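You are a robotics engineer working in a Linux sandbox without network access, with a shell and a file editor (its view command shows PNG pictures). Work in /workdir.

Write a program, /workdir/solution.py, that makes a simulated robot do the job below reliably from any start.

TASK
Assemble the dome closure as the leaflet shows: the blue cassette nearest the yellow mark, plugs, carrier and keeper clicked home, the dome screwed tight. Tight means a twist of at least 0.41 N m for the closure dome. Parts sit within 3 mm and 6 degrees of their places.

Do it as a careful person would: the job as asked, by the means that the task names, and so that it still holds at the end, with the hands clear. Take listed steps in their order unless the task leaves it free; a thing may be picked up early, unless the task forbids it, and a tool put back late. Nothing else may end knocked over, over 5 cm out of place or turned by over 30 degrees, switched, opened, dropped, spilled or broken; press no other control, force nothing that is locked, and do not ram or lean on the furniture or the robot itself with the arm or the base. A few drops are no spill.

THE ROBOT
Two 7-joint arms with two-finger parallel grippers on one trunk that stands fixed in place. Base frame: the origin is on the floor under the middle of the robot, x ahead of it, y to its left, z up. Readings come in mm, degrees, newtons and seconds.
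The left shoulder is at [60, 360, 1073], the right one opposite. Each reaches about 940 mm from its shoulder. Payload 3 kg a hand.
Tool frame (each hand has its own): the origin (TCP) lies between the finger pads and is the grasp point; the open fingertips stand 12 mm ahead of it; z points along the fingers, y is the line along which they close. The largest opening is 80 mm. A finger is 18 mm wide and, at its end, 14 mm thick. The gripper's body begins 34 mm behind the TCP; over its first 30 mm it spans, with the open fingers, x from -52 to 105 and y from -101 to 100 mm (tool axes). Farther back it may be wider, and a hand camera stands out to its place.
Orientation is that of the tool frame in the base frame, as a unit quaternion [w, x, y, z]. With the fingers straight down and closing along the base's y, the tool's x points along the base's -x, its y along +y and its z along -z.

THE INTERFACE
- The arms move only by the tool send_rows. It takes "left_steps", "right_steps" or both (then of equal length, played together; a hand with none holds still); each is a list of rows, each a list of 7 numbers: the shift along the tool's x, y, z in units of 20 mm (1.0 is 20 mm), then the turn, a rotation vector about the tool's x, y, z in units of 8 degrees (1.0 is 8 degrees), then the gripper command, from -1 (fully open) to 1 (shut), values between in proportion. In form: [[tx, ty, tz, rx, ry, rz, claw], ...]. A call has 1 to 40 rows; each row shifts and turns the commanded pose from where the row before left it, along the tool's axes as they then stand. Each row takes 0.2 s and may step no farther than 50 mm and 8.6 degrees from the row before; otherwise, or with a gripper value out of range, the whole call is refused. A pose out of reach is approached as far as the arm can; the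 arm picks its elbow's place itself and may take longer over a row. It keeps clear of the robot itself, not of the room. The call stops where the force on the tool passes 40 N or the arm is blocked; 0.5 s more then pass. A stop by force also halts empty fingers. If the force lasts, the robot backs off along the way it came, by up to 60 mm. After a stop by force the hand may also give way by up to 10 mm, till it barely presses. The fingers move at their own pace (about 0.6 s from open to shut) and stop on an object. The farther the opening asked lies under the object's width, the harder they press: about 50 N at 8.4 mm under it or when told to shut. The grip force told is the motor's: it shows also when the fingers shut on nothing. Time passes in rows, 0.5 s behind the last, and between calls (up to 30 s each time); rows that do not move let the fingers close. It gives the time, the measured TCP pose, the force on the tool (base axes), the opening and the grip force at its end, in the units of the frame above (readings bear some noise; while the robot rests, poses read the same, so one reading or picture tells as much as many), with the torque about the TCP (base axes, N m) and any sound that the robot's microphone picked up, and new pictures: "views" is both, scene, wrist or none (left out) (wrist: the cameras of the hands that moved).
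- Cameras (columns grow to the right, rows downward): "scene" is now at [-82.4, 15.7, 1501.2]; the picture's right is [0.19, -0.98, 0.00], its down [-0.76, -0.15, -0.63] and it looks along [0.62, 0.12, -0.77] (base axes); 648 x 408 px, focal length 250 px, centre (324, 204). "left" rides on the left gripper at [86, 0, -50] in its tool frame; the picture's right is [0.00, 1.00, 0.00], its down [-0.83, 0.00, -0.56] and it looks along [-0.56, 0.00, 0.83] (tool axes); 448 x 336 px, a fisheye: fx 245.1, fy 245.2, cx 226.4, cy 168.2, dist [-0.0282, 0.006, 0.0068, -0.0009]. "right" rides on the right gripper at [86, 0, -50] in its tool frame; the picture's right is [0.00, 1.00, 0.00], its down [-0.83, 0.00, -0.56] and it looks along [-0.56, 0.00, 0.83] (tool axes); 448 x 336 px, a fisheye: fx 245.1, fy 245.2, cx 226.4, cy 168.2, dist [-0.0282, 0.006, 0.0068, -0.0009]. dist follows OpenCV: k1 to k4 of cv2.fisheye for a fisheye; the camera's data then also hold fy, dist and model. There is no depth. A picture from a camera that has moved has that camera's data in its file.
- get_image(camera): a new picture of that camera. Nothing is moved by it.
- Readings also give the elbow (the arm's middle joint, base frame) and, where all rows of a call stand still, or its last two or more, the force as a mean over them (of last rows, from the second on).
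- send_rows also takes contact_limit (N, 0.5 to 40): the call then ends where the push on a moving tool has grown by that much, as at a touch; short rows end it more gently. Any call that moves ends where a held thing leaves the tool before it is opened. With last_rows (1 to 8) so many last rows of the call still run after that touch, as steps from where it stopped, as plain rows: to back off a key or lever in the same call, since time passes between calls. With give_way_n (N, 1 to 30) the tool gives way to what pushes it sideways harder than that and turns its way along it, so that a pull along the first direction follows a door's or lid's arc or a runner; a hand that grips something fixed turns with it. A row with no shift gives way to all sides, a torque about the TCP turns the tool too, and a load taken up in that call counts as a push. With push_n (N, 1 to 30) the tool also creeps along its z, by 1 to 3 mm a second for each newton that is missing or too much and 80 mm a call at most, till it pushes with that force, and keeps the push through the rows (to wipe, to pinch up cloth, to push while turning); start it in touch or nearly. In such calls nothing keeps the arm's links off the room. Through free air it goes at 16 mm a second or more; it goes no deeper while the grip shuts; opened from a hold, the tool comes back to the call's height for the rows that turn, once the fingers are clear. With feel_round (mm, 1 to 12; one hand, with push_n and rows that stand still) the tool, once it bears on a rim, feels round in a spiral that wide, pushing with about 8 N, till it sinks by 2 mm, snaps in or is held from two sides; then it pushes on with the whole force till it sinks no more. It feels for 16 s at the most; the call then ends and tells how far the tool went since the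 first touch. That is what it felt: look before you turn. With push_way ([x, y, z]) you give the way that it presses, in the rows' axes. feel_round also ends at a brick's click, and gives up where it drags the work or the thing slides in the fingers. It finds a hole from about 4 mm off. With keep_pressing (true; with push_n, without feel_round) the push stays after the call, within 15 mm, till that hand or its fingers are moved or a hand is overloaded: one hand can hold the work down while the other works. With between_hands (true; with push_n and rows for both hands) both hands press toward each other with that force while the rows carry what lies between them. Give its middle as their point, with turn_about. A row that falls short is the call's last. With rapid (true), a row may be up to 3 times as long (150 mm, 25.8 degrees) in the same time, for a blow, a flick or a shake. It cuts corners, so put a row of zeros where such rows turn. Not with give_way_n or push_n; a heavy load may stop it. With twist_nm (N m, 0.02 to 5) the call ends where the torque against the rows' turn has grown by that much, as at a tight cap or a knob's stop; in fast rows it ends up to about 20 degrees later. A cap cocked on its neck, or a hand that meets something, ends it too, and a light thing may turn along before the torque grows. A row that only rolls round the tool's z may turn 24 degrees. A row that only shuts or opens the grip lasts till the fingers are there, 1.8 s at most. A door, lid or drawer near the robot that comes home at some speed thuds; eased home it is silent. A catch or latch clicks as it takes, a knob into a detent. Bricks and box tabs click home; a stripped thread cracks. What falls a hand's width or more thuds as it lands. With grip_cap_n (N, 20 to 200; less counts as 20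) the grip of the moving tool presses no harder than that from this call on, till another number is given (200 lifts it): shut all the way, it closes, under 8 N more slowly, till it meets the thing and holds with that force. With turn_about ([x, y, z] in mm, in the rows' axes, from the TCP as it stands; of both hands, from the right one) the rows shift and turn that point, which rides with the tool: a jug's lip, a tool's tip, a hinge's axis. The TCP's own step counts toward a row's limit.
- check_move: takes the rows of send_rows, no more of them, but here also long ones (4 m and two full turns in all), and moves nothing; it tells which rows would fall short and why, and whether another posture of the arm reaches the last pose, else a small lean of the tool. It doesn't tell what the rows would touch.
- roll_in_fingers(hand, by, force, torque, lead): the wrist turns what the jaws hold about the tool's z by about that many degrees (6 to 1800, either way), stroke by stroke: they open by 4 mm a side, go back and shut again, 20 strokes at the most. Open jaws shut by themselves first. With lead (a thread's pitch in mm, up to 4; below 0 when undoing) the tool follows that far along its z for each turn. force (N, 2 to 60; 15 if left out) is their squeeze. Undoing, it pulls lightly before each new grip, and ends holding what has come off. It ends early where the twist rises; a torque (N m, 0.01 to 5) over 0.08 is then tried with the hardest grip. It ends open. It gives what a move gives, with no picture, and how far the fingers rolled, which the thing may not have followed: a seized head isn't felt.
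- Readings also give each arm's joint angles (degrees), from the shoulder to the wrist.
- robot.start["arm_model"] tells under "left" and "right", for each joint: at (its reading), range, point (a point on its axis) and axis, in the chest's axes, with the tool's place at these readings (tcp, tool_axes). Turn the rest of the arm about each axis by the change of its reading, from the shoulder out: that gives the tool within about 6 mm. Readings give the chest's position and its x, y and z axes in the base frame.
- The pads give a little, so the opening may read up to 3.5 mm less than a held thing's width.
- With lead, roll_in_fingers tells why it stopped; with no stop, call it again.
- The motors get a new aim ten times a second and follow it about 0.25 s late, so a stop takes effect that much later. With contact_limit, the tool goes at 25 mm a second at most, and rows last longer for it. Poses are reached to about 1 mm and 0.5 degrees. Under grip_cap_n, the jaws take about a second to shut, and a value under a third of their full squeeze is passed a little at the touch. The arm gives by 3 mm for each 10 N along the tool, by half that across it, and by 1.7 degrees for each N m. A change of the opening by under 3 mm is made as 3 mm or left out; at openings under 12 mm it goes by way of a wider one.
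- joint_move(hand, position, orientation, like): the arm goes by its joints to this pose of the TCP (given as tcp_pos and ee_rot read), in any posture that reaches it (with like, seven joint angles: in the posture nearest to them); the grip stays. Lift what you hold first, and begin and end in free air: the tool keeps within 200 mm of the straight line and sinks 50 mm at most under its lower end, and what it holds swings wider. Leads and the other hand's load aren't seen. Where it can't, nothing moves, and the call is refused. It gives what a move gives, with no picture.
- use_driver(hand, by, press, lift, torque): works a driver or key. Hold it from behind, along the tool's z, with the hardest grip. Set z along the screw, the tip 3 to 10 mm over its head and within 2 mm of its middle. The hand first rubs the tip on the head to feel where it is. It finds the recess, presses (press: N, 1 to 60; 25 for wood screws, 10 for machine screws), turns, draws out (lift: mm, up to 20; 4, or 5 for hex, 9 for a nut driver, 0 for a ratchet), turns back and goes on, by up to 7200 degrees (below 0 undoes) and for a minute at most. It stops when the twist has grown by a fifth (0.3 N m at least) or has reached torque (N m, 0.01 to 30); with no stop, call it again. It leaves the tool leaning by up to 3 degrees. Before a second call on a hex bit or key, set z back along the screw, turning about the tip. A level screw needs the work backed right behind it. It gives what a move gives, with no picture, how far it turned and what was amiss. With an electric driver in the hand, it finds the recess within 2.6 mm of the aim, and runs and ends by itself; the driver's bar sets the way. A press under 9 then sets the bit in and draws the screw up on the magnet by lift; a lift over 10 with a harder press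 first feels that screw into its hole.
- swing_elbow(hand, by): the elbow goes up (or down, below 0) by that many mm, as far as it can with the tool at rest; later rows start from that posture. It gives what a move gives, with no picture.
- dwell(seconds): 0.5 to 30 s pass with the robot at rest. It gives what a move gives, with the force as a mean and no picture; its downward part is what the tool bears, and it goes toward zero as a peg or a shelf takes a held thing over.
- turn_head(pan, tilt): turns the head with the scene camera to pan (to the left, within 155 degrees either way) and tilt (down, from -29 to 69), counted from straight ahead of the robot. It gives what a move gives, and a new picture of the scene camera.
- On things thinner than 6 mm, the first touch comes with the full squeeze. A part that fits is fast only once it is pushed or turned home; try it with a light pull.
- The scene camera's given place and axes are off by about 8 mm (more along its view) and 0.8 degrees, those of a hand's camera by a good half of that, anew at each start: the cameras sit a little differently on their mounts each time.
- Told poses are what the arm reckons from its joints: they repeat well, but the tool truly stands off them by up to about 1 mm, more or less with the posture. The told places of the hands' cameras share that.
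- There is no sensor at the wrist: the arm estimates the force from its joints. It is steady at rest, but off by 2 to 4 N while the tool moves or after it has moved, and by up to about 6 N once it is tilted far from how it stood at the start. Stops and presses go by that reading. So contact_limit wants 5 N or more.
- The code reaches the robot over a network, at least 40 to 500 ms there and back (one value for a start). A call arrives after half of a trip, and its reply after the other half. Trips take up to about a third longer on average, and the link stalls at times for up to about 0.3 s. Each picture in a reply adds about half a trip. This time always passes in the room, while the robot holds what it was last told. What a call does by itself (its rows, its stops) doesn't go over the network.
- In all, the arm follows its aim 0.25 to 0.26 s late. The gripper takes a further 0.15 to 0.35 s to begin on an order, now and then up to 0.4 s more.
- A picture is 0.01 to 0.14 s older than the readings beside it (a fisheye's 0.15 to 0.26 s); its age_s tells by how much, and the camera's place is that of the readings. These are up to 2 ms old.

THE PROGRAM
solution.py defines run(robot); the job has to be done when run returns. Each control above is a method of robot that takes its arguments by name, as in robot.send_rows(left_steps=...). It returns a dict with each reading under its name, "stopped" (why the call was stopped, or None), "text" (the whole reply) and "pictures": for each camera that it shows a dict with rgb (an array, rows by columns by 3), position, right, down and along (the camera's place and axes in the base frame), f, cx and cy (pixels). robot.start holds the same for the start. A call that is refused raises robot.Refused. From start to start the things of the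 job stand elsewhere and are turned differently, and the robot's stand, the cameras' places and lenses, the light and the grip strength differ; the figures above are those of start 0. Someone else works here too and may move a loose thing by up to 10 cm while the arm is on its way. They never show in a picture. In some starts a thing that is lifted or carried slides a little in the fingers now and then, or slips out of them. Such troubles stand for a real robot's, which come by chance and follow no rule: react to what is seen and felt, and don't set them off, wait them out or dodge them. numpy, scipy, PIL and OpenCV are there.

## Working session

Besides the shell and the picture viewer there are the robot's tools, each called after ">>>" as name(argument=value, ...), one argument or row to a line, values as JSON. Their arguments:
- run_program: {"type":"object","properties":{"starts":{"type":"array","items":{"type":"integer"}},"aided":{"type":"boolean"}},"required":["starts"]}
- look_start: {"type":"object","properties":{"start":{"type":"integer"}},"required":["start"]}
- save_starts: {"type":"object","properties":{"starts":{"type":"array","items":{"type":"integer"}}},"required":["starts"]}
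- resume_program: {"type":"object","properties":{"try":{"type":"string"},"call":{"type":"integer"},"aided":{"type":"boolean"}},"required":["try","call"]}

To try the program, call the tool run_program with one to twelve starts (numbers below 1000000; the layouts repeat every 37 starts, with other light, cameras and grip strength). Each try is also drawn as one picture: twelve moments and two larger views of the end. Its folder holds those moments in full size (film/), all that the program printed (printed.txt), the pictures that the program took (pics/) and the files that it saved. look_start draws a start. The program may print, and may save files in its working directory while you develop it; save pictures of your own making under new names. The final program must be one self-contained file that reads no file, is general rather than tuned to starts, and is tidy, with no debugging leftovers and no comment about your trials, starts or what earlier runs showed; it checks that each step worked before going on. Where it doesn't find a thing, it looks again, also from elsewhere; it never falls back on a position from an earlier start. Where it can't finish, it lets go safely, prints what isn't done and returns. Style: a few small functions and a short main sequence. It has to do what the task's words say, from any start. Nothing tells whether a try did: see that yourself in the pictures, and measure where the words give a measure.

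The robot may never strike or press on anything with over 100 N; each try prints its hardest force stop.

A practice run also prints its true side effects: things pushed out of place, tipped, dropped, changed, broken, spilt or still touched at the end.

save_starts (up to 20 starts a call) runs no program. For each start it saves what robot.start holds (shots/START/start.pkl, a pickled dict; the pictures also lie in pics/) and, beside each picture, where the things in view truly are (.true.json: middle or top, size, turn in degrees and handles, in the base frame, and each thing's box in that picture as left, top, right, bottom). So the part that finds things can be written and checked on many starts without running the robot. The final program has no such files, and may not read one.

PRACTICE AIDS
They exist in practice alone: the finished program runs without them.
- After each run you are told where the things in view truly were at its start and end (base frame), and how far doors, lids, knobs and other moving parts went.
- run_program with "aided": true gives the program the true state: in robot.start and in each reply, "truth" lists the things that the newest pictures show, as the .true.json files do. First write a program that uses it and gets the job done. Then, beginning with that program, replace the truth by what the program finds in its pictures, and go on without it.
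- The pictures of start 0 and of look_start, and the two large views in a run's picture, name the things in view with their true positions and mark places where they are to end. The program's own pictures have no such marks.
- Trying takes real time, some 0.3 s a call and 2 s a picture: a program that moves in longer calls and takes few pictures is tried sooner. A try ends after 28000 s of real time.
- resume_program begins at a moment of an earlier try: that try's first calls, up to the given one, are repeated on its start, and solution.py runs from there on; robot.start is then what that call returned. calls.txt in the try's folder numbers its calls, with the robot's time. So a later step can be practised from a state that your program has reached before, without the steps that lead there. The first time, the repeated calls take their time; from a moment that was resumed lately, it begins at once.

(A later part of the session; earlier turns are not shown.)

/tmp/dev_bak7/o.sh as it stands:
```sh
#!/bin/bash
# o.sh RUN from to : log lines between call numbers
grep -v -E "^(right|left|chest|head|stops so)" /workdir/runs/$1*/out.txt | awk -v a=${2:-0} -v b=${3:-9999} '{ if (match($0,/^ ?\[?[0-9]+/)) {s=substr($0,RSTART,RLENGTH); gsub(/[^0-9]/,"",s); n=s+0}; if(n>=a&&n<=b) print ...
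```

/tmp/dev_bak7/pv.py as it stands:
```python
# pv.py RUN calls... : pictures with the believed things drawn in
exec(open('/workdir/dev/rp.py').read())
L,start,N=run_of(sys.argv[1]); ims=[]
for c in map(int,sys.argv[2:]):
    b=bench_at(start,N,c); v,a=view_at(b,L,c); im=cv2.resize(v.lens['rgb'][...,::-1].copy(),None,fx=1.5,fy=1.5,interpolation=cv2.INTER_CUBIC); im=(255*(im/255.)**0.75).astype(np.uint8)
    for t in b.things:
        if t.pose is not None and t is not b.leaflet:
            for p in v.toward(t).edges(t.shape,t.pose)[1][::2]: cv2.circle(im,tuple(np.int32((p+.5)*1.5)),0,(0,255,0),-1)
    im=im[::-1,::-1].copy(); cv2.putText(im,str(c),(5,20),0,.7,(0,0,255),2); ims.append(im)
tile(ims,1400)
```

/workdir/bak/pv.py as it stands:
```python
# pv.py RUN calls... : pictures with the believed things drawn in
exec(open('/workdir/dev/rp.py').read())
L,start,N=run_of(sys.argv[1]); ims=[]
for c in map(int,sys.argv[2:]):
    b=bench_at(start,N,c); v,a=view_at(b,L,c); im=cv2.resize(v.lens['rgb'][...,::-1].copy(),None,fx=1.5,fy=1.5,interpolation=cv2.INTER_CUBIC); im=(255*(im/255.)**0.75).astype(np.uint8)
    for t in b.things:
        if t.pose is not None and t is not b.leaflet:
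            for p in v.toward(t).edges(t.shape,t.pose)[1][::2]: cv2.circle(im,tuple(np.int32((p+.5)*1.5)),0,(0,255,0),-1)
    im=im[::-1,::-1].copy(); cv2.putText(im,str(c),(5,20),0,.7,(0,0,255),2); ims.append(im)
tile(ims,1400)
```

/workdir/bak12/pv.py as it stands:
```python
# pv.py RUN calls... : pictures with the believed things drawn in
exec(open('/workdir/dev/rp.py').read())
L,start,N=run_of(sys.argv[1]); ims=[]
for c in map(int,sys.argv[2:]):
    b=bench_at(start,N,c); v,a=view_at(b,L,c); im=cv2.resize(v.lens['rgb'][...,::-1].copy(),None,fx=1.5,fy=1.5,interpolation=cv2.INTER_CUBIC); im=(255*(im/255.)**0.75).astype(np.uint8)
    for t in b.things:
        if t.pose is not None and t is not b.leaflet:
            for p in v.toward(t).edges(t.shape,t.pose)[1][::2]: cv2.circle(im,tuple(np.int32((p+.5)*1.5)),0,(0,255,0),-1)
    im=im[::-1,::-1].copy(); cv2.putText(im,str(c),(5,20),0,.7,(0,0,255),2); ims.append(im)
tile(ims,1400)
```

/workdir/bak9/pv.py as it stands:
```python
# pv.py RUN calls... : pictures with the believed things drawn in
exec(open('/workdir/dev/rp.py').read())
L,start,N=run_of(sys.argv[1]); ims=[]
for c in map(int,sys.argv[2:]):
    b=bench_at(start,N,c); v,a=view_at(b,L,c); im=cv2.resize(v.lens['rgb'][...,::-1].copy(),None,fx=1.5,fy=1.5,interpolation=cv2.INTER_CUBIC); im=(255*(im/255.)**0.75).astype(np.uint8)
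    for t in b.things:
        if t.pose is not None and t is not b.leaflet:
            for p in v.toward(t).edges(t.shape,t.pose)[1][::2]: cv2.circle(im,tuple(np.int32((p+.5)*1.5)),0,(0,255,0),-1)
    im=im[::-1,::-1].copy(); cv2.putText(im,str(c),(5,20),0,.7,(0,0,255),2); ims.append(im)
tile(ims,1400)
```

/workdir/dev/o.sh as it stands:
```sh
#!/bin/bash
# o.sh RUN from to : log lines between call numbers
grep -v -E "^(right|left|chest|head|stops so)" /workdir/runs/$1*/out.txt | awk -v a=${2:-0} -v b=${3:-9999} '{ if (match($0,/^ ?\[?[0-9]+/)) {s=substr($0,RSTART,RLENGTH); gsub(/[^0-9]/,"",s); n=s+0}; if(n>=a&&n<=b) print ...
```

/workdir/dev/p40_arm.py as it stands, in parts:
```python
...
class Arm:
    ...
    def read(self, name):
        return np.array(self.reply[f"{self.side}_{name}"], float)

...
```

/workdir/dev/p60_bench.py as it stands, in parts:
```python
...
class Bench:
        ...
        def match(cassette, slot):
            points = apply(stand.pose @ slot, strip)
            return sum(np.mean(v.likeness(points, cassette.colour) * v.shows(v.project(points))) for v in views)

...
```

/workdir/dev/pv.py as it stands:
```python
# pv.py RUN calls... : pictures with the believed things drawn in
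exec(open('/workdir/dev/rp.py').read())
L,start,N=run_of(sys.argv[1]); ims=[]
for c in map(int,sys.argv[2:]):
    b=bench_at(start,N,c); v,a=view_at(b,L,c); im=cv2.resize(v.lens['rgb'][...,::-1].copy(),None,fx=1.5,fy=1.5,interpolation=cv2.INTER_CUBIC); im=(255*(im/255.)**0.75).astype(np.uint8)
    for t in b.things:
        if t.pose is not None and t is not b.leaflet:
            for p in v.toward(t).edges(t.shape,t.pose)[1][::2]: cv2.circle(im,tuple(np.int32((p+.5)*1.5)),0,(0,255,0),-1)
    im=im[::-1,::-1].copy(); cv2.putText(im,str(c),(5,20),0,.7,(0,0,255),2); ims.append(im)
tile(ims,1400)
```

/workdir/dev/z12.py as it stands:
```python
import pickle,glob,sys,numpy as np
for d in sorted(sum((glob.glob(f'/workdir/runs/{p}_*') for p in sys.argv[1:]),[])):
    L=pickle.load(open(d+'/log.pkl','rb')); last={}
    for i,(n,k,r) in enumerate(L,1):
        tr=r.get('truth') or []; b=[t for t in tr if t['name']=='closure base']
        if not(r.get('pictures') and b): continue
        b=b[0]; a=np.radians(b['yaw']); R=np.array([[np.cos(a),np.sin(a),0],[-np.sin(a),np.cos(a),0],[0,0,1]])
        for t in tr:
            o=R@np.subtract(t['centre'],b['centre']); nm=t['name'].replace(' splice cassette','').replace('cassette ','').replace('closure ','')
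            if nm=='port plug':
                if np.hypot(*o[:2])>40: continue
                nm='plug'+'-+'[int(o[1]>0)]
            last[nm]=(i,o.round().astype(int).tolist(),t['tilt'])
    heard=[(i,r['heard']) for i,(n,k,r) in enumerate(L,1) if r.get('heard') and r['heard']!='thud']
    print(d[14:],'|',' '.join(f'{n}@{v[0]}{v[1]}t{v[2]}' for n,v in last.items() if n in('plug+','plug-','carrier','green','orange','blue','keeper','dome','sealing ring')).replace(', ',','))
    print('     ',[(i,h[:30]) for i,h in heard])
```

```bash
cd /workdir/dev; export OMP_NUM_THREADS=1 OPENBLAS_NUM_THREADS=1; python pv.py 057_start1023 432 435 438 && cp /tmp/a.png /tmp/b.png; ./o.sh 057_start1023 430 530; python - <<'E'
import pickle
L=pickle.load(open('/workdir/runs/057_start1023/log.pkl','rb'))
for i in range(432,445):
    n,k,r=L[i]; print(i+1,n,{a:b for a,b in k.items() if 'steps' not in a and a not in('like','orientation')},r['left_tcp_pos'],r['left_width'],r['left_grip_force'],r['left_contact_force'],r.get('heard'),r['stopped'],[(t['centre'],t['yaw'],t['tilt']) for t in r.get('truth') or [] if 'keeper' in t['name']])
E
```

```text
 432 keeper tracked q0.58 n186 [1. 0. 0.1 -0. 0. 0.1] E[1. -0. -0.]
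 435 keeper tracked q0.57 n186 [0.2 -0.3 0.2 -0. 0. -0. ] E[1. -1. 0.]
keeper: the keeper isn't held as it should be; trying again
[438] TROUBLE [775.2 80.7 798.8] F[-0. -1. -2.] w62.8 
[438] TROUBLE [300.8 -660.1 1130.3] F[0. -1. -0.] w80.0 
 463 base found q0.64 n953 [-0.1 -0.2 -0.5 0. -0.1 -0. ] E[1. -2. -0.]
 491 keeper found q0.72 n534 [-0.2 -0.7 0.1 -0. 0. -0.1] E[-0. -1. 1.]
 491 keeper fallen c0.47 48/49 q0.74 n534 [569.9 -0.6 740.9 -0. -0. 179.9] E[-0. -1. 1.]
 491 hollow 0.2
 491 PLAN keeper right [1] 0.9 direct
 507 keeper tracked q0.65 n145 [-0.1 0.6 -0.6 0. -0. 0.7] E[-0. 0. 0.]
 510 keeper tracked q0.64 n144 [0.2 0. -0.6 0. -0. 0. ] E[0. 0. -0.]
 513 keeper held q0.71 n111 [-0.1 -0.1 0. -0.1 0.1 0.1] E[1. -1. -1.]
 513 keeper loose q0.77 n111 [-0.4 -0.2 0.6 -0. -0.9 0. ] E[1. -1. -2.]
 522 keeper held q0.87 n111 [0. -0. -0. -0.1 0.2 0.2] E[-0. -0. -1.]
 522 keeper loose q0.89 n111 [-0.3 0.2 0.5 -0.1 -0.8 0.4] E[-0. -1. -1.]
 522 base tracked q0.55 n791 [-1.1 0.8 -0. 0. 0. 0.3] E[0. -1. -0.]
 524 keeper held q0.88 n111 [0. 0. -0. -0.1 0.3 0.2] E[-1. -0. -0.]
 524 keeper loose q0.86 n111 [0.1 -0. -0.2 -0.1 0.7 0.2] E[-0. -0. -0.]
 524 base tracked q0.56 n703 [-0.1 -0.1 -0. 0. 0. 0.4] E[-0. -1. -0.]
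[526] in (0, 0) [676.8 167.7 882.2] F[-2. -0. 1.] w30.4 touch 
 526 off [0.7 0.1 1.2 0.1 -0.1 -0.2]
[527] push12 [676.6 168. 881.7] F[-3. -1. 10.] w30.4 
[528] push22 [676.3 168.1 880.7] F[-6. -2. 20.] w30.4 heard: snap
433 send_rows {'contact_limit': 15} [774.9, 80.5, 778.6] 73.7 0.1 [-0.3, -1.1, 0.9] None None [([774.0, 81.0, 747.0], 65.0, 0)]
434 send_rows {'contact_limit': 12} [775.1, 80.3, 753.2] 73.7 0.0 [0.5, -0.2, 0.6] None None [([774.0, 81.0, 747.0], 65.0, 0)]
435 send_rows {'views': 'wrist'} [775.2, 80.3, 753.4] 73.7 0.1 [0.4, -0.3, 0.2] None None [([774.0, 81.0, 747.0], 65.0, 0)]
436 send_rows {'grip_cap_n': 200} [775.2, 80.3, 753.4] 62.8 42.2 [0.7, -0.2, 0.3] None None [([774.0, 81.0, 747.0], 65.0, 0)]
437 send_rows {} [775.3, 81.0, 798.9] 62.8 42.0 [-0.2, -1.6, -2.1] None None [([775.0, 81.0, 792.0], 65.0, 0)]
438 send_rows {'views': 'wrist'} [775.2, 80.7, 798.8] 62.8 41.3 [-0.4, -1.5, -1.8] None None [([774.0, 81.0, 792.0], 65.0, 0)]
439 send_rows {} [775.2, 80.7, 798.8] 62.8 41.8 [-0.2, -1.1, -1.8] None None [([774.0, 81.0, 792.0], 65.0, 0)]
440 send_rows {} [775.0, 80.7, 873.9] 62.8 41.9 [-0.4, -0.9, -2.6] None None [([774.0, 81.0, 867.0], 65.0, 0)]
441 send_rows {} [775.0, 80.7, 873.6] 62.8 42.1 [-0.4, -1.0, -2.5] None None [([774.0, 81.0, 867.0], 65.0, 0)]
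442 joint_move {'hand': 'left', 'position': [672.5248220808531, 40.29676887582916, 851.7]} [672.2, 40.4, 852.4] 62.8 41.6 [1.6, 0.9, -0.8] None None [([672.0, 41.0, 846.0], 32.0, 0)]
443 joint_move {'hand': 'left', 'position': [570.0496441617063, -0.10646224834168601, 829.5]} [570.2, 0.2, 829.7] 62.8 41.9 [2.4, -0.3, 0.2] None None [([570.0, 1.0, 823.0], 0.0, 0)]
444 send_rows {'contact_limit': 12} [569.7, -0.8, 829.4] 62.8 41.9 [0.9, 0.5, -0.3] None None [([570.0, 0.0, 823.0], 0.0, 0)]
445 send_rows {'contact_limit': 6} [570.3, -0.8, 753.6] 62.8 41.9 [0.0, 0.3, -0.3] None stopped in row 20 (left hand): the force on the tool changed by as much as was asked; the commanded pose now lies on the row's line, as far along as the tool got [([570.0, 0.0, 747.0], 0.0, 0)]
```

View /tmp/b.png

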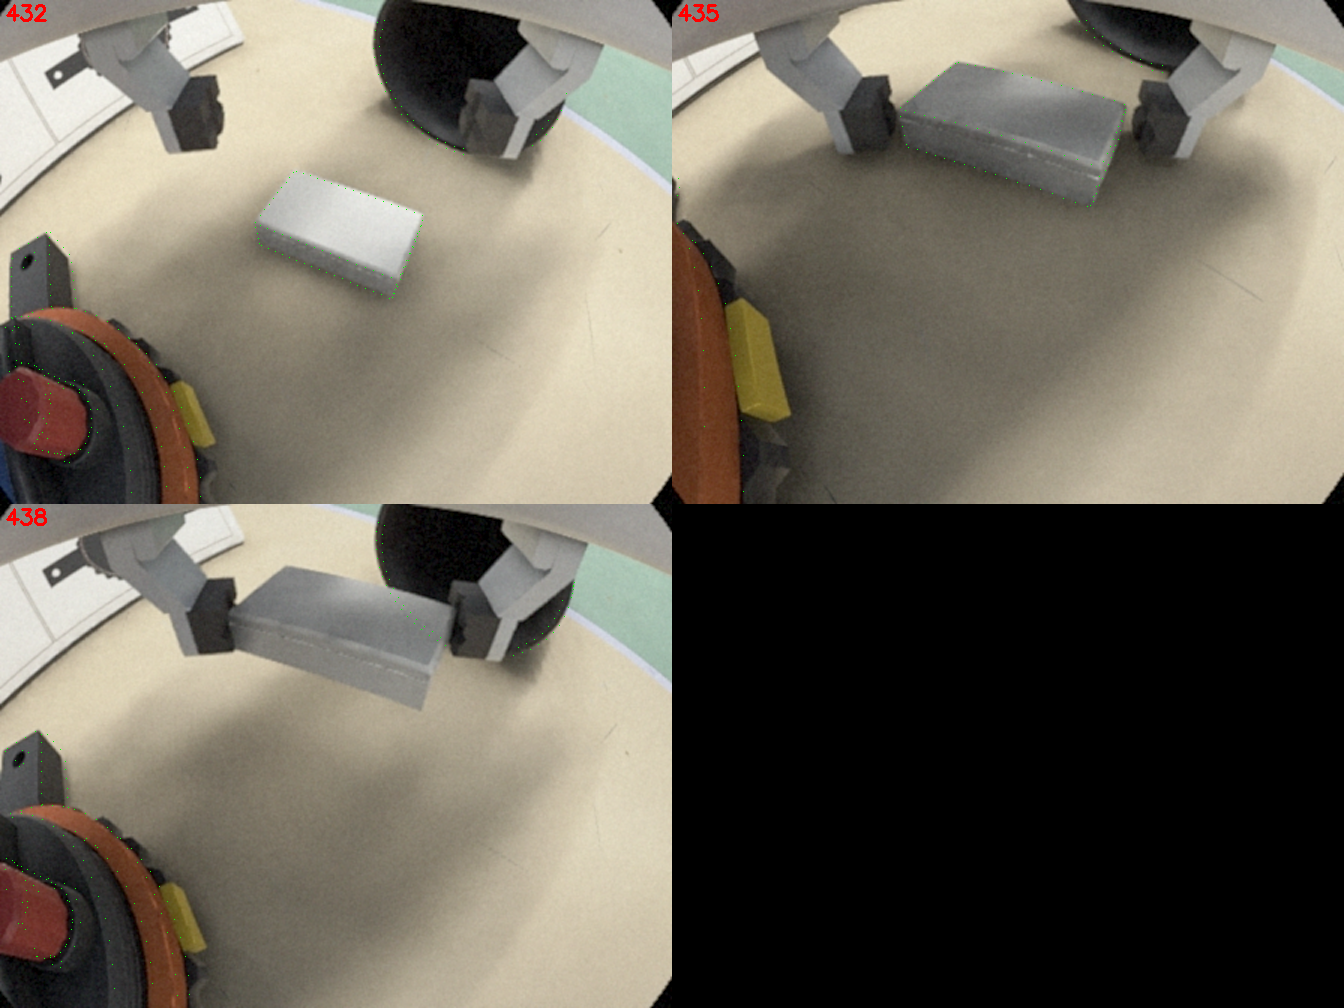

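```bash
cd /workdir/dev; export OMP_NUM_THREADS=1 OPENBLAS_NUM_THREADS=1; cat > z18.py <<'E'
import glob,re,collections
C=collections.Counter(); odd=[]
for d in sorted(glob.glob('/workdir/runs/0[3-5]*')):
    try: T=open(d+'/out.txt').read().split('\n')
    except Exception: continue
    part=None; mode=None; last=None
    for l in T:
        m=re.match(r' \d+ (first plug|second plug|carrier|keeper) (held|seated)',l)
        if m: part=m[1].split()[-1]; mode='grip' if m[2]=='held' else 'tips'
        m=re.match(r'\[(\d+)\] (push\d+|shove)',l)
        if m:
            ok='snap' in l or 'click' in l
            if ok: C[part,mode,m[2]]+=1
            elif m[2]=='shove': C[part,mode,'NONE']+=1; odd.append((d[14:],m[1],part,mode))
for k in sorted(C,key=str): print(k,C[k])
print(odd)
E
python z18.py
```

```text
('carrier', 'grip', 'push22') 45
('carrier', 'grip', 'push30') 56
('keeper', 'grip', 'NONE') 1
('keeper', 'grip', 'push12') 4
('keeper', 'grip', 'push22') 64
('keeper', 'grip', 'push30') 20
('keeper', 'tips', 'NONE') 2
('plug', 'grip', 'NONE') 27
('plug', 'grip', 'push12') 22
('plug', 'grip', 'push22') 108
('plug', 'grip', 'push30') 64
('plug', 'grip', 'shove') 6
('plug', 'tips', 'NONE') 4
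('plug', 'tips', 'push22') 7
('plug', 'tips', 'push30') 4
[('030_start44', '135', 'plug', 'grip'), ('030_start44', '142', 'plug', 'grip'), ('030_start44', '149', 'plug', 'grip'), ('030_start44', '156', 'plug', 'grip'), ('030_start44', '163', 'plug', 'grip'), ('030_start44', '170', 'plug', 'grip'), ('030_start44', '177', 'plug', 'grip'), ('030_start44', '184', 'plug', 'grip'), ('030_start46', '109', 'plug', 'grip'), ('030_start46', '116', 'plug', 'grip'), ('030_start46', '123', 'plug', 'grip'), ('030_start46', '130', 'plug', 'grip'), ('030_start46', '137', 'plug', 'grip'), ('030_start46', '147', 'plug', 'grip'), ('030_start46', '154', 'plug', 'grip'), ('036_start56', '185', 'plug', 'grip'), ('036_start56', '186', 'plug', 'grip'), ('036_start56', '249', 'plug', 'tips'), ('036_start56', '250', 'plug', 'tips'), ('036_start56', '286', 'plug', 'tips'), ('036_start56', '287', 'plug', 'tips'), ('038_start105', '174', 'plug', 'grip'), ('038_start96', '236', 'plug', 'grip'), ('039_start111', '173', 'plug', 'grip'), ('039_start111', '247', 'plug', 'grip'), ('042_start133', '214', 'plug', 'grip'), ('042_start134', '514', 'plug', 'grip'), ('042_start135', '844', 'keeper', 'tips'), ('043_start141', '399', 'plug', 'grip'), ('052_start1014', '1715', 'keeper', 'grip'), ('052_start1014', '1737', 'keeper', 'tips'), ('052_start1015', '503', 'plug', 'grip'), ('057_start1022', '252', 'plug', 'grip'), ('057_start1028', '189', 'plug', 'grip')]
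```

```bash
cd /workdir/dev; export OMP_NUM_THREADS=1 OPENBLAS_NUM_THREADS=1; ./o.sh 036_start56 176 290 | grep -v -E "loose|tracked" | head -40; echo; ./o.sh 042_start135 770 850 | grep -v -E "loose|base tracked" | tail -22; python z12.py 042 | grep -A1 135
```

```text
[176] in (0, -1.3) [562.4 -254. 812.2] F[-1. 0. 2.] w14.3 touch 
 176 off [-1.4 -1.2 7. -0.1 0.3 0. ]
[177] push12 [562.8 -253.9 812.1] F[-3. 2. 11.] w14.1 
 179 first plug held q0.74 n44 [-0. 0.1 -0. -0. 0.2 -0. ] E[0. -1. -0.]
[181] in (3, 0) [566.5 -256.5 807.3] F[-2. 3. 3.] w14.3 touch 
 181 off [2.9 1.1 2.1 0.2 0.3 -0.1]
[182] push12 [566.2 -256.5 806.2] F[-2. 4. 10.] w14.3 
[183] push22 [566.2 -256.5 806. ] F[-4. 7. 21.] w14.3 
[184] push30 [566.2 -256.4 805.9] F[-6. 10. 29.] w14.3 
[185] shove [567. -256.2 806.5] F[-3. 3. 7.] w14.3 the force on the tool passed i
[186] shove [567.1 -256.2 805.7] F[-10. 12. 34.] w14.3 
 196 first plug seated q0.72 n98 [1. 1.3 -1.2 -0.8 -0.4 0. ] E[-2. 1. -2.]
[216] push22 [573. -261.3 818.3] F[-6. -2. 19.] w0.0 heard: snap
first plug: the right arm falls short; trying again
[217] TROUBLE [300. 659.2 1130. ] F[-3. -1. -1.] w80.1 
[217] TROUBLE [571.8 -261.8 847.9] F[-2. 0. -2.] w0.0 
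 233 base found q0.64 n662 [0.7 -1.4 0.2 0. 0. -0.1] E[0. 0. 0.]
 238 first plug seated q0.53 n108 [0.1 0.2 0.2 0.2 0.1 0. ] E[0. 0. 0.]
[247] push22 [573.3 -263.5 818.2] F[-5. 1. 20.] w0.0 
[248] push30 [574.1 -263.9 818.2] F[-6. -0. 29.] w0.0 
[249] shove [577. -263.6 818.3] F[-1. 2. 1.] w0.0 the force on the tool passed i
[250] shove [579.4 -262.6 818.1] F[-7. -1. 39.] w0.0 
first plug: the right arm falls short; trying again
[251] TROUBLE [300. 659.2 1130. ] F[-3. -1. -1.] w80.1 
[251] TROUBLE [576.3 -263. 840.2] F[-1. 0. -2.] w0.0 
 267 base found q0.67 n663 [-0.3 1. -0. -0. 0. 0. ] E[-0. -0. -0.]
 275 first plug seated q0.67 n107 [0.4 -0.5 -0.6 0.2 -0.1 0. ] E[-0. 0. -1.]
[284] push22 [573.9 -262.7 818.1] F[-6. 0. 19.] w0.0 
[285] push30 [574.9 -262.5 818. ] F[-8. -1. 29.] w0.0 
[286] shove [578. -262.5 818.4] F[2. 1. 1.] w9.9 the force on the tool passed i
[287] shove [581.2 -261.8 818.4] F[-1. -1. 4.] w0.0 the force on the tool passed i

 777 keeper found q0.78 n533 [0.2 0.6 -0.1 -0. -0. -0.3] E[0. 1. -0.]
 777 keeper fallen c0.47 1/33 q0.78 n533 [570.2 0.5 739.7 -0. 0. 179.7] E[0. 1. -0.]
 777 PLAN keeper right [1] 1.0 direct
 793 keeper tracked q0.80 n145 [0.2 -0.3 0. -0. 0. 0.2] E[0. 0. -0.]
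 796 keeper tracked q0.60 n143 [0.2 0.1 0.4 -0. -0. 0.1] E[1. 0. 0.]
 799 keeper held q0.69 n110 [0. -0. 0. -0.1 0.2 0.2] E[0. 0. 0.]
 800 CHAOS keeper [570.2 0. 785.2 -0.1 0.2 -179.8]
keeper: the keeper isn't held as it should be; trying again
[808] TROUBLE [299.5 659.5 1130.3] F[-0. -2. 0.] w79.8 
[808] TROUBLE [674.2 166.2 910.2] F[2. 0. 1.] w0.0 
 828 base found q0.65 n918 [0.2 0.1 0.3 -0. -0. 0. ] E[-0. 0. -0.]
 834 keeper seated q0.44 n186 [-0.4 2.9 -5.6 0.3 -0.4 0.3] E[104. 169. 119.]
[842] push22 [675.2 164.5 885.9] F[-5. -0. 19.] w16.5 
[843] push30 [675.9 164.1 886.1] F[-9. 1. 29.] w16.5 
[844] shove [677.3 164.1 886.2] F[0. -1. 4.] w16.2 the force on the tool passed i
 850 dome found q0.76 n319 [-0.6 0.6 0. -0.4 0. -0. ] E[1. 1. -0.]
 850 PLAN dome right [5] 3.6 [642. -20. 787. -127.3 0. 127.3]
042_start135 | blue@970[0,-9,68]t180 orange@970[-1,-1,68]t0 green@970[-100,150,22]t0 sealing ring@970[-1,-1,2]t0 carrier@970[-1,-1,52]t0 keeper@970[-172,-73,-19]t0 dome@970[0,0,78]t0 plug+@925[1,29,29]t0 plug-@925[0,-29,29]t0
      [(176, 'snap'), (214, 'snap'), (345, 'snap')]
```

```bash
cd /workdir/dev; export OMP_NUM_THREADS=1 OPENBLAS_NUM_THREADS=1; python final.py; cd ..; python -m py_compile solution.py; rm -rf __pycache__; grep -n "#" solution.py | grep -v "# ----"; grep -n -E "note\(|say\(|tell\(|show\(|open\(|pickle|truth|print\(" solution.py; cp solution.py final_v2.py
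```

```text
undefined set()
unused {'_', 'run'}
long refine 27
unused in sheet_guesses {'thing'}
unused in outline {'eye'}
1702 lines, longest 125 0 over 125
17:# Lengths are in mm, angles in degrees; a pose is a 4 x 4 matrix.
200:# Each part's frame has its origin under its middle and stands as the part is assembled.
201:# The base's lugs lie along its x; its yellow mark is on the -y side.
220:# The edges of one finger that its hand's camera sees, from the face of its pad.
452:        self.low[3] = max(self.low[3], np.radians(20))  # the elbow is stretched out before its stop
454:        self.points[5] -= 90 * outward * self.axes[5]  # in the wrist's housing, which stands out on the inner side
675:# A grip's pose is the tool's, in the part's frame; one that is 'for_turning' doesn't serve to set the part in.
676:# A kind of part may be put down in its 'rests' and may also have fallen into its 'falls'; let go in one of its 'tips',
677:# it sinks onto its nearest side. It looks the same in all its 'likes'.
678:# Counted up from its seat, it enters at 'entry', has room for the fingers at 'drop', and is guided from 'catch'.
679:# One that clicks home has a 'press': the fingertips on its top.
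741:        self.astray, self.misses = False, 0  # whether it may have fallen; how often in a row a hand has failed to take it
863:    if not picks and thing.shape is not CASSETTE:  # jaws that come askew turn a part straight, unless it is thin
1077:STANCES = [(-20, 200), (60, 200), (-20, 320), (110, 320), (240, 320)]  # how far back from a point, and how high
1433:    for heights in ([28], [28, 4]):  # a part that has swung is set straight while it is still above its neighbours
1576:PITCH, SCREWED = 3, 32  # the thread's pitch, and the height of the dome's rim when it is down
1577:TIGHT = 0.7  # N m; well over the 0.41 asked for, since the arms read a twist only roughly
1568:            print(f"{part.name}: {trouble}; trying again")
1697:        print("The closure is assembled and its dome is tight.")
1700:        print(f"Stopped: {trouble}. Not done: " + ", ".join(missing + ["the dome isn't screwed tight."]))
```

>>> run_program(
  starts=[1032,1033,1034,1035,1036,1037,1038,1039,1040,1041,1042,1043],
  aided=false,
)

```text
start 1032: the program ran to its end; ended at 1096 s after 598 calls; force stops 0; side effects: none; picture: runs/058_start1032/film.png
truly, at the start (base frame, mm): closure base middle [675.0, 221.0, 766.0], turned 9.0 degrees; blue splice cassette middle [525.0, 328.0, 788.0], turned -19.0 degrees; orange splice cassette middle [539.0, 368.0, 788.0], turned -19.0 degrees; green splice cassette middle [512.0, 288.0, 788.0], turned -19.0 degrees; sealing ring middle [779.0, -87.0, 744.0], turned -65.0 degrees; port plug middle [654.0, -33.0, 748.0], turned -134.0 degrees; port plug middle [696.0, -15.0, 748.0], turned 21.0 degrees; cassette carrier middle [423.0, 186.0, 755.0], turned -117.0 degrees; cassette keeper middle [591.0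, 66.0, 747.0], turned 94.0 degrees; closure dome middle [873.0, 101.0, 787.0], turned -128.0 degrees; slotted stand middle [525.0, 328.0, 753.0], turned -19.0 degrees
truly, at the end (base frame, mm): closure base middle [570.0, 60.0, 766.0], turned 0.0 degrees; sealing ring middle [570.0, 60.0, 768.0], turned -43.0 degrees; closure dome middle [570.0, 60.0, 844.0], turned 127.0 degrees
The closure is assembled and its dome is tight.

start 1033: the program ran to its end; ended at 1248 s after 689 calls; force stops 0; side effects: none; picture: runs/058_start1033/film.png
truly, at the start (base frame, mm): closure base middle [735.0, 89.0, 766.0], turned -44.0 degrees; blue splice cassette middle [461.0, 185.0, 788.0], turned -10.0 degrees; orange splice cassette middle [468.0, 226.0, 788.0], turned -10.0 degrees; green splice cassette middle [454.0, 144.0, 788.0], turned -10.0 degrees; sealing ring middle [679.0, -185.0, 744.0], turned -115.0 degrees; port plug middle [448.0, -11.0, 748.0], turned -66.0 degrees; port plug middle [714.0, -74.0, 748.0], turned -31.0 degrees; cassette carrier middle [602.0, -26.0, 755.0], turned 153.0 degrees; cassette keeper middle [417.0, 45.0, 747.0], turned -120.0 degrees; closure dome middle [852.0, -104.0, 787.0], turned -82.0 degrees; slotted stand middle [461.0, 185.0, 753.0], turned -10.0 degrees; leaflet middle [912.0, 247.0, 873.0], turned -53.0 degrees
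truly, at the end (base frame, mm): closure base middle [511.0, -39.0, 766.0], turned -90.0 degrees; sealing ring middle [512.0, -39.0, 768.0], turned -70.0 degrees; closure dome middle [511.0, -39.0, 844.0], turned 51.0 degrees
The closure is assembled and its dome is tight.

start 1034: the program ran to its end; ended at 1124 s after 667 calls; force stops 0; side effects: none; picture: runs/058_start1034/film.png
truly, at the start (base frame, mm): closure base middle [523.0, 64.0, 766.0], turned 47.0 degrees; blue splice cassette middle [618.0, 247.0, 788.0], turned -40.0 degrees; orange splice cassette middle [645.0, 279.0, 788.0], turned -40.0 degrees; green splice cassette middle [590.0, 214.0, 788.0], turned -40.0 degrees; sealing ring middle [809.0, -147.0, 744.0], turned 41.0 degrees; port plug middle [737.0, 151.0, 748.0], turned 47.0 degrees; port plug middle [672.0, 131.0, 748.0], turned -160.0 degrees; cassette carrier middle [634.0, 2.0, 755.0], turned -138.0 degrees; cassette keeper middle [347.0, 163.0, 747.0], turned 20.0 degrees; closure dome middle [839.0, 39.0, 787.0], turned -50.0 degrees; slotted stand middle [618.0, 247.0, 753.0], turned -40.0 degrees; leaflet middle [871.0, 291.0, 873.0], turned -47.0 degrees
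truly, at the end (base frame, mm): closure base middle [527.0, 41.0, 766.0], turned 90.0 degrees; sealing ring middle [526.0, 41.0, 768.0], turned 32.0 degrees; closure dome middle [527.0, 41.0, 844.0], turned 140.0 degrees
The closure is assembled and its dome is tight.

start 1035: the program ran to its end; ended at 1134 s after 615 calls; force stops 0; side effects: none; picture: runs/058_start1035/film.png
truly, at the start (base frame, mm): closure base middle [707.0, 33.0, 766.0], turned 158.0 degrees; blue splice cassette middle [599.0, 190.0, 788.0], turned -16.0 degrees; orange splice cassette middle [611.0, 230.0, 788.0], turned -16.0 degrees; green splice cassette middle [588.0, 149.0, 788.0], turned -16.0 degrees; sealing ring middle [640.0, -151.0, 744.0], turned 116.0 degrees; port plug middle [485.0, -7.0, 748.0], turned 71.0 degrees; port plug middle [582.0, -33.0, 748.0], turned -162.0 degrees; cassette carrier middle [529.0, -89.0, 755.0], turned -1.0 degrees; cassette keeper middle [787.0, -152.0, 747.0], turned 35.0 degrees; closure dome middle [908.0, -93.0, 787.0], turned 58.0 degrees; slotted stand middle [599.0, 190.0, 753.0], turned -16.0 degrees; leaflet middle [876.0, 242.0, 873.0], turned -53.0 degrees
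truly, at the end (base frame, mm): closure base middle [511.0, -19.0, 766.0], turned 180.0 degrees; sealing ring middle [511.0, -20.0, 768.0], turned -164.0 degrees; closure dome middle [511.0, -19.0, 844.0], turned -41.0 degrees
ring: the ring has slipped out of the fingers; trying again
The closure is assembled and its dome is tight.

start 1036: the program ran to its end; ended at 1420 s after 785 calls; force stops 0; side effects: none; picture: runs/058_start1036/film.png
truly, at the start (base frame, mm): closure base middle [559.0, 185.0, 766.0], turned -32.0 degrees; blue splice cassette middle [454.0, 367.0, 788.0], turned -22.0 degrees; orange splice cassette middle [469.0, 406.0, 788.0], turned -22.0 degrees; green splice cassette middle [438.0, 328.0, 788.0], turned -22.0 degrees; sealing ring middle [660.0, -31.0, 744.0], turned 150.0 degrees; port plug middle [697.0, 210.0, 748.0], turned 79.0 degrees; port plug middle [502.0, 49.0, 748.0], turned -75.0 degrees; cassette carrier middle [357.0, 234.0, 755.0], turned -170.0 degrees; cassette keeper middle [799.0, 14.0, 747.0], turned 18.0 degrees; closure dome middle [877.0, 117.0, 787.0], turned -97.0 degrees; slotted stand middle [454.0, 367.0, 753.0], turned -22.0 degrees
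truly, at the end (base frame, mm): closure base middle [556.0, 182.0, 766.0], turned -31.0 degrees; sealing ring middle [557.0, 182.0, 768.0], turned -148.0 degrees; closure dome middle [556.0, 182.0, 844.0], turned -13.0 degrees
ring: the ring has slipped out of the fingers; trying again
carrier: the carrier has slipped out of the fingers; trying again
carrier: the carrier isn't seen in the fingers as it was taken; trying again
The closure is assembled and its dome is tight.

start 1037: the program ran to its end; ended at 1020 s after 566 calls; force stops 0; side effects: none; picture: runs/058_start1037/film.png
truly, at the start (base frame, mm): closure base middle [558.0, 102.0, 766.0], turned -46.0 degrees; blue splice cassette middle [487.0, 245.0, 788.0], turned -44.0 degrees; orange splice cassette middle [516.0, 276.0, 788.0], turned -44.0 degrees; green splice cassette middle [458.0, 215.0, 788.0], turned -44.0 degrees; sealing ring middle [667.0, -92.0, 744.0], turned -153.0 degrees; port plug middle [602.0, 178.0, 748.0], turned 149.0 degrees; port plug middle [596.0, 327.0, 748.0], turned 129.0 degrees; cassette carrier middle [364.0, 257.0, 755.0], turned 71.0 degrees; cassette keeper middle [431.0, 4.0, 747.0], turned -89.0 degrees; closure dome middle [778.0, 40.0, 787.0], turned 52.0 degrees; leaflet middle [815.0, 330.0, 873.0], turned -40.0 degrees; slotted stand middle [487.0, 245.0, 753.0], turned -44.0 degrees
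truly, at the end (base frame, mm): closure base middle [560.0, 104.0, 766.0], turned -47.0 degrees; sealing ring middle [560.0, 104.0, 768.0], turned -96.0 degrees; closure dome middle [560.0, 104.0, 844.0], turned -41.0 degrees
The closure is assembled and its dome is tight.

start 1038: the program ran to its end; ended at 1201 s after 601 calls; force stops 0; side effects: none; picture: runs/058_start1038/film.png
truly, at the start (base frame, mm): closure base middle [638.0, 127.0, 766.0], turned 46.0 degrees; blue splice cassette middle [504.0, 241.0, 788.0], turned -70.0 degrees; orange splice cassette middle [543.0, 256.0, 788.0], turned -70.0 degrees; green splice cassette middle [465.0, 227.0, 788.0], turned -70.0 degrees; sealing ring middle [776.0, -186.0, 744.0], turned -79.0 degrees; port plug middle [530.0, -64.0, 748.0], turned -115.0 degrees; port plug middle [465.0, 124.0, 748.0], turned 119.0 degrees; cassette carrier middle [634.0, -59.0, 755.0], turned 17.0 degrees; cassette keeper middle [769.0, 122.0, 747.0], turned -105.0 degrees; closure dome middle [849.0, -20.0, 787.0], turned -33.0 degrees; slotted stand middle [504.0, 241.0, 753.0], turned -70.0 degrees
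truly, at the end (base frame, mm): closure base middle [509.0, 0.0, 766.0], turned 90.0 degrees; sealing ring middle [508.0, -1.0, 768.0], turned -64.0 degrees; closure dome middle [509.0, 0.0, 844.0], turned 158.0 degrees
The closure is assembled and its dome is tight.

start 1039: the program ran to its end; ended at 1095 s after 569 calls; force stops 0; side effects: none; picture: runs/058_start1039/film.png
truly, at the start (base frame, mm): closure base middle [621.0, 102.0, 766.0], turned 89.0 degrees; blue splice cassette middle [443.0, 164.0, 788.0], turned -45.0 degrees; orange splice cassette middle [473.0, 194.0, 788.0], turned -45.0 degrees; green splice cassette middle [414.0, 134.0, 788.0], turned -45.0 degrees; sealing ring middle [715.0, -97.0, 744.0], turned 170.0 degrees; port plug middle [482.0, -9.0, 748.0], turned 143.0 degrees; port plug middle [529.0, 297.0, 748.0], turned 6.0 degrees; cassette carrier middle [356.0, 91.0, 755.0], turned 45.0 degrees; cassette keeper middle [616.0, -151.0, 747.0], turned -27.0 degrees; closure dome middle [818.0, -13.0, 787.0], turned 122.0 degrees; leaflet middle [832.0, 289.0, 873.0], turned -45.0 degrees; slotted stand middle [443.0, 164.0, 753.0], turned -45.0 degrees
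truly, at the end (base frame, mm): closure base middle [621.0, 102.0, 766.0], turned 89.0 degrees; sealing ring middle [621.0, 102.0, 768.0], turned -161.0 degrees; closure dome middle [621.0, 102.0, 844.0], turned 80.0 degrees
carrier: the carrier isn't where it was; trying again
The closure is assembled and its dome is tight.

start 1040: the program ran to its end; ended at 912 s after 527 calls; force stops 0; side effects: none; picture: runs/058_start1040/film.png
truly, at the start (base frame, mm): closure base middle [500.0, -16.0, 766.0], turned -106.0 degrees; blue splice cassette middle [490.0, 218.0, 788.0], turned -91.0 degrees; orange splice cassette middle [532.0, 217.0, 788.0], turned -91.0 degrees; green splice cassette middle [448.0, 219.0, 788.0], turned -91.0 degrees; sealing ring middle [372.0, -237.0, 744.0], turned -18.0 degrees; port plug middle [626.0, 86.0, 748.0], turned -126.0 degrees; port plug middle [288.0, -18.0, 748.0], turned -92.0 degrees; cassette carrier middle [304.0, -91.0, 755.0], turned 12.0 degrees; cassette keeper middle [361.0, 191.0, 747.0], turned 127.0 degrees; closure dome middle [546.0, -227.0, 787.0], turned 96.0 degrees; leaflet middle [799.0, -80.0, 873.0], turned -91.0 degrees; slotted stand middle [490.0, 218.0, 753.0], turned -91.0 degrees
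truly, at the end (base frame, mm): closure base middle [499.0, -15.0, 766.0], turned -106.0 degrees; sealing ring middle [499.0, -15.0, 768.0], turned -85.0 degrees; closure dome middle [499.0, -15.0, 844.0], turned 50.0 degrees
The closure is assembled and its dome is tight.

start 1041: the program ran to its end; ended at 1329 s after 752 calls; force stops 0; side effects: none; picture: runs/058_start1041/film.png
truly, at the start (base frame, mm): closure base middle [690.0, 21.0, 766.0], turned -60.0 degrees; blue splice cassette middle [553.0, 184.0, 788.0], turned -40.0 degrees; orange splice cassette middle [580.0, 217.0, 788.0], turned -40.0 degrees; green splice cassette middle [527.0, 152.0, 788.0], turned -40.0 degrees; sealing ring middle [545.0, -78.0, 744.0], turned 108.0 degrees; port plug middle [725.0, 155.0, 748.0], turned -158.0 degrees; port plug middle [506.0, 80.0, 748.0], turned 23.0 degrees; cassette carrier middle [727.0, -286.0, 755.0], turned -79.0 degrees; cassette keeper middle [770.0, -161.0, 747.0], turned 149.0 degrees; closure dome middle [922.0, -208.0, 787.0], turned -16.0 degrees; slotted stand middle [553.0, 184.0, 753.0], turned -40.0 degrees
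truly, at the end (base frame, mm): closure base middle [691.0, 21.0, 766.0], turned -60.0 degrees; sealing ring middle [692.0, 21.0, 768.0], turned -131.0 degrees; closure dome middle [691.0, 21.0, 844.0], turned -39.0 degrees
ring: the ring has slipped out of the fingers; trying again
dome: the dome has slipped out of the fingers; trying again
dome: the dome has slipped out of the fingers; trying again
The closure is assembled and its dome is tight.

start 1042: the program ran to its end; ended at 1168 s after 653 calls; force stops 0; side effects: none; picture: runs/058_start1042/film.png
truly, at the start (base frame, mm): closure base middle [688.0, 65.0, 766.0], turned -48.0 degrees; blue splice cassette middle [512.0, 178.0, 788.0], turned -82.0 degrees; orange splice cassette middle [554.0, 184.0, 788.0], turned -82.0 degrees; green splice cassette middle [470.0, 173.0, 788.0], turned -82.0 degrees; sealing ring middle [671.0, -173.0, 744.0], turned -5.0 degrees; port plug middle [410.0, 132.0, 748.0], turned 98.0 degrees; port plug middle [902.0, -143.0, 748.0], turned 61.0 degrees; cassette carrier middle [580.0, -102.0, 755.0], turned 140.0 degrees; cassette keeper middle [538.0, 30.0, 747.0], turned 18.0 degrees; closure dome middle [866.0, -26.0, 787.0], turned -134.0 degrees; slotted stand middle [512.0, 178.0, 753.0], turned -82.0 degrees
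truly, at the end (base frame, mm): closure base middle [532.0, -20.0, 766.0], turned -90.0 degrees; sealing ring middle [531.0, -19.0, 768.0], turned -11.0 degrees; closure dome middle [532.0, -20.0, 844.0], turned -38.0 degrees
first plug: the first plug isn't seen in the fingers as it was taken; trying again
The closure is assembled and its dome is tight.

start 1043: the program ran to its end; ended at 1531 s after 803 calls; force stops 0; side effects: none; picture: runs/058_start1043/film.png
truly, at the start (base frame, mm): closure base middle [323.0, 148.0, 766.0], turned -128.0 degrees; blue splice cassette middle [523.0, 289.0, 788.0], turned -55.0 degrees; orange splice cassette middle [557.0, 313.0, 788.0], turned -55.0 degrees; green splice cassette middle [489.0, 265.0, 788.0], turned -55.0 degrees; sealing ring middle [667.0, -74.0, 744.0], turned 85.0 degrees; port plug middle [519.0, -77.0, 748.0], turned 133.0 degrees; port plug middle [578.0, 70.0, 748.0], turned 19.0 degrees; cassette carrier middle [481.0, 101.0, 755.0], turned -1.0 degrees; cassette keeper middle [662.0, 171.0, 747.0], turned -31.0 degrees; closure dome middle [748.0, 64.0, 787.0], turned 43.0 degrees; slotted stand middle [523.0, 289.0, 753.0], turned -55.0 degrees; leaflet middle [747.0, 360.0, 873.0], turned -52.0 degrees
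truly, at the end (base frame, mm): closure base middle [509.0, 0.0, 766.0], turned -90.0 degrees; sealing ring middle [509.0, 1.0, 768.0], turned 104.0 degrees; closure dome middle [509.0, 0.0, 844.0], turned 34.0 degrees
blue cassette: the blue cassette has slipped out of the fingers; trying again
blue cassette: the blue cassette has slipped out of the fingers; trying again
The closure is assembled and its dome is tight.
```

```bash
cd /workdir/dev; export OMP_NUM_THREADS=1 OPENBLAS_NUM_THREADS=1; cat z10.py; ls ../runs/058_start1043 ../runs/058_start1043/pics | tail -12; python z10.py 058
```

```text
import glob,sys,cv2,numpy as np
ims=[]
for d in sorted(glob.glob(f'/workdir/runs/{sys.argv[1]}_*')):
    fs=sorted(f for f in glob.glob(d+'/pics/*.png') if 'scene' not in f); best=None
    for f in fs[-26:]:
        im=cv2.imread(f); h=cv2.cvtColor(im,cv2.COLOR_BGR2HSV); H,S,V=[h[...,i].astype(int) for i in range(3)]
        blue=(abs(H-110)<12)&(S>120)&(V>45); yel=(abs(H-26)<5)&(S>150)&(V>110)
        if blue.sum()<30: continue
        c=np.median(np.argwhere(blue),0); Y=np.argwhere(yel); n=(np.linalg.norm(Y-c,axis=1)<110).sum()
        s=min(n,150)*min(blue.sum(),1200)
        if not best or s>best[0]: best=(s,f,c,im)
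    s,f,c,im=best or (0,fs[-15],np.array([168,224]),cv2.imread(fs[-15])); im=cv2.copyMakeBorder(im,120,120,120,120,cv2.BORDER_CONSTANT); y,x=np.int32(c)+120
    im=cv2.resize(im[y-110:y+110,x-110:x+110][::-1,::-1],(330,330),interpolation=cv2.INTER_CUBIC); im=(255*(im/255.)**0.7).astype(np.uint8)
    cv2.putText(im,d[-4:]+' '+f.split('/')[-1][:3],(4,16),0,.55,(0,0,255),2); ims.append(im)
while len(ims)%4: ims.append(ims[0]*0)
cv2.imwrite('/tmp/sheet.png',np.vstack([np.hstack(ims[i:i+4]) for i in range(0,len(ims),4)]))
790_left.json
790_left.png
801_left.json
801_left.png
808_left.json
808_left.png
811_left.json
811_left.png
823_right.json
823_right.png
845_right.json
845_right.png
```

View /tmp/sheet.png

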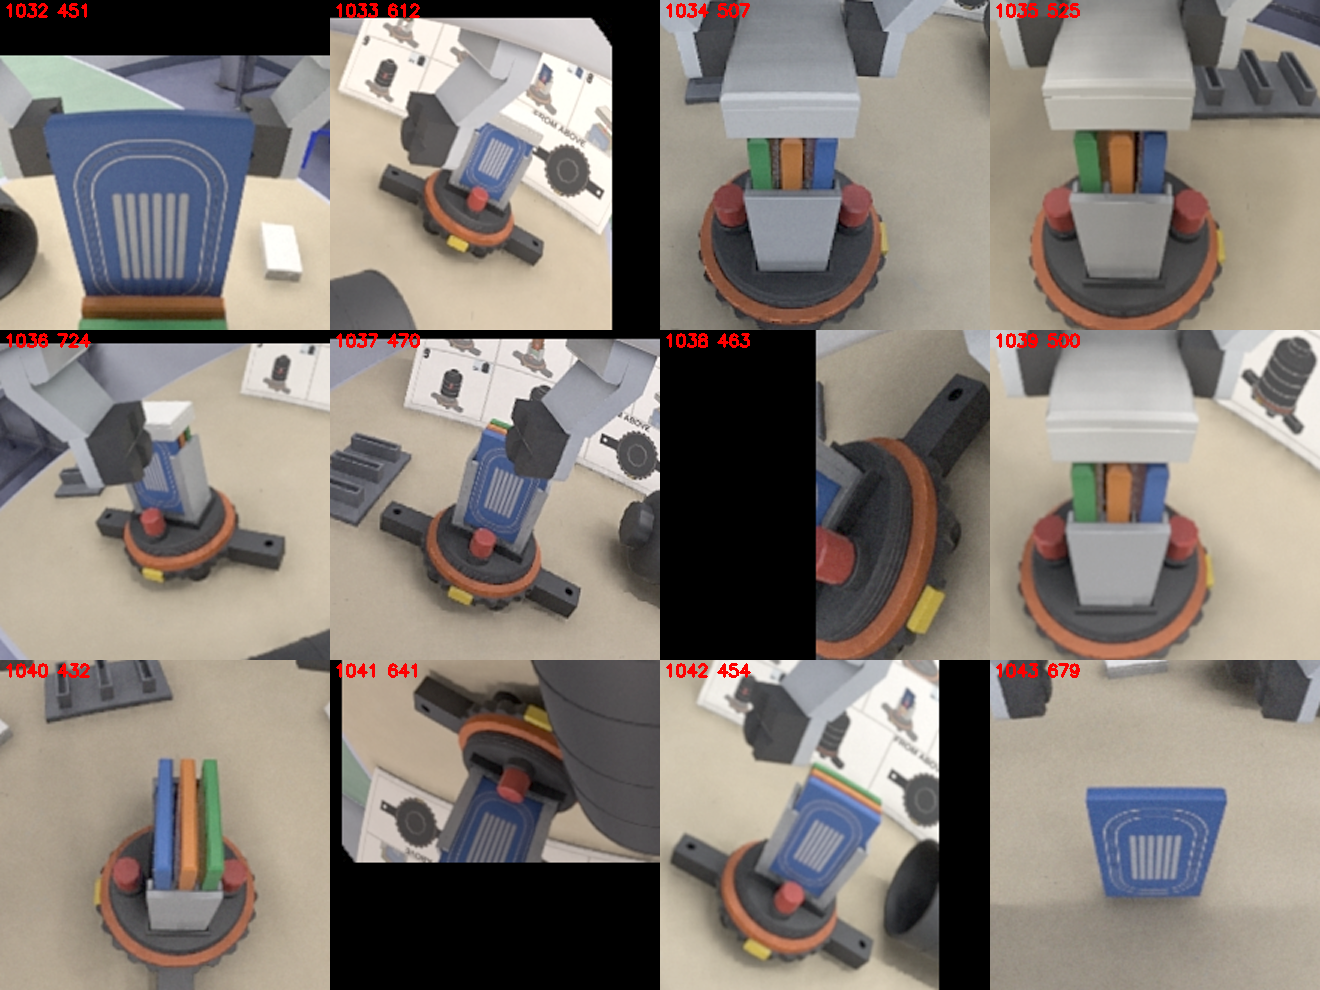

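```bash
cd /workdir/dev; export OMP_NUM_THREADS=1 OPENBLAS_NUM_THREADS=1; cat > z19.py <<'E'
# last pictures that show the assembly without the dome
import glob,sys,cv2,numpy as np
ims=[]
for d in sorted(glob.glob(f'/workdir/runs/{sys.argv[1]}_*')):
    fs=sorted((f for f in glob.glob(d+'/pics/*.png') if 'scene' not in f),key=lambda f:int(f.split('/')[-1].split('_')[0])); got=[]
    for f in fs[::-1]:
        im=cv2.imread(f); h=cv2.cvtColor(im,cv2.COLOR_BGR2HSV); H,S,V=[h[...,i].astype(int) for i in range(3)]
        red=((H<6)|(H>174))&(S>130)&(V>60); cas=((abs(H-110)<12)|(abs(H-65)<15))&(S>120)&(V>35)
        n,lab,st,ce=cv2.connectedComponentsWithStats(red.astype(np.uint8))
        if n<2 or st[1:,4].max()<60: continue
        c=ce[1+st[1:,4].argmax()][::-1]; P=np.argwhere(cas); P=P[np.linalg.norm(P-c,axis=1)<70]
        if len(P)<60: continue
        c=(c+P.mean(0))/2; im=cv2.copyMakeBorder(im,120,120,120,120,cv2.BORDER_CONSTANT); y,x=np.int32(c)+120
        im=cv2.resize(im[y-100:y+100,x-100:x+100][::-1,::-1],(250,250),interpolation=cv2.INTER_CUBIC); im=(255*(im/255.)**0.7).astype(np.uint8)
        cv2.putText(im,d[-4:]+' '+f.split('/')[-1][:4],(4,16),0,.55,(0,0,255),2); got.append(im)
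        if len(got)==3: break
    ims+=got+[np.zeros((250,250,3),np.uint8)]*(3-len(got))
while len(ims)%6: ims.append(ims[0]*0)
cv2.imwrite('/tmp/sheet.png',np.vstack([np.hstack(ims[i:i+6]) for i in range(0,len(ims),6)]))
E
python z19.py 058
```

```text
(no output)
```

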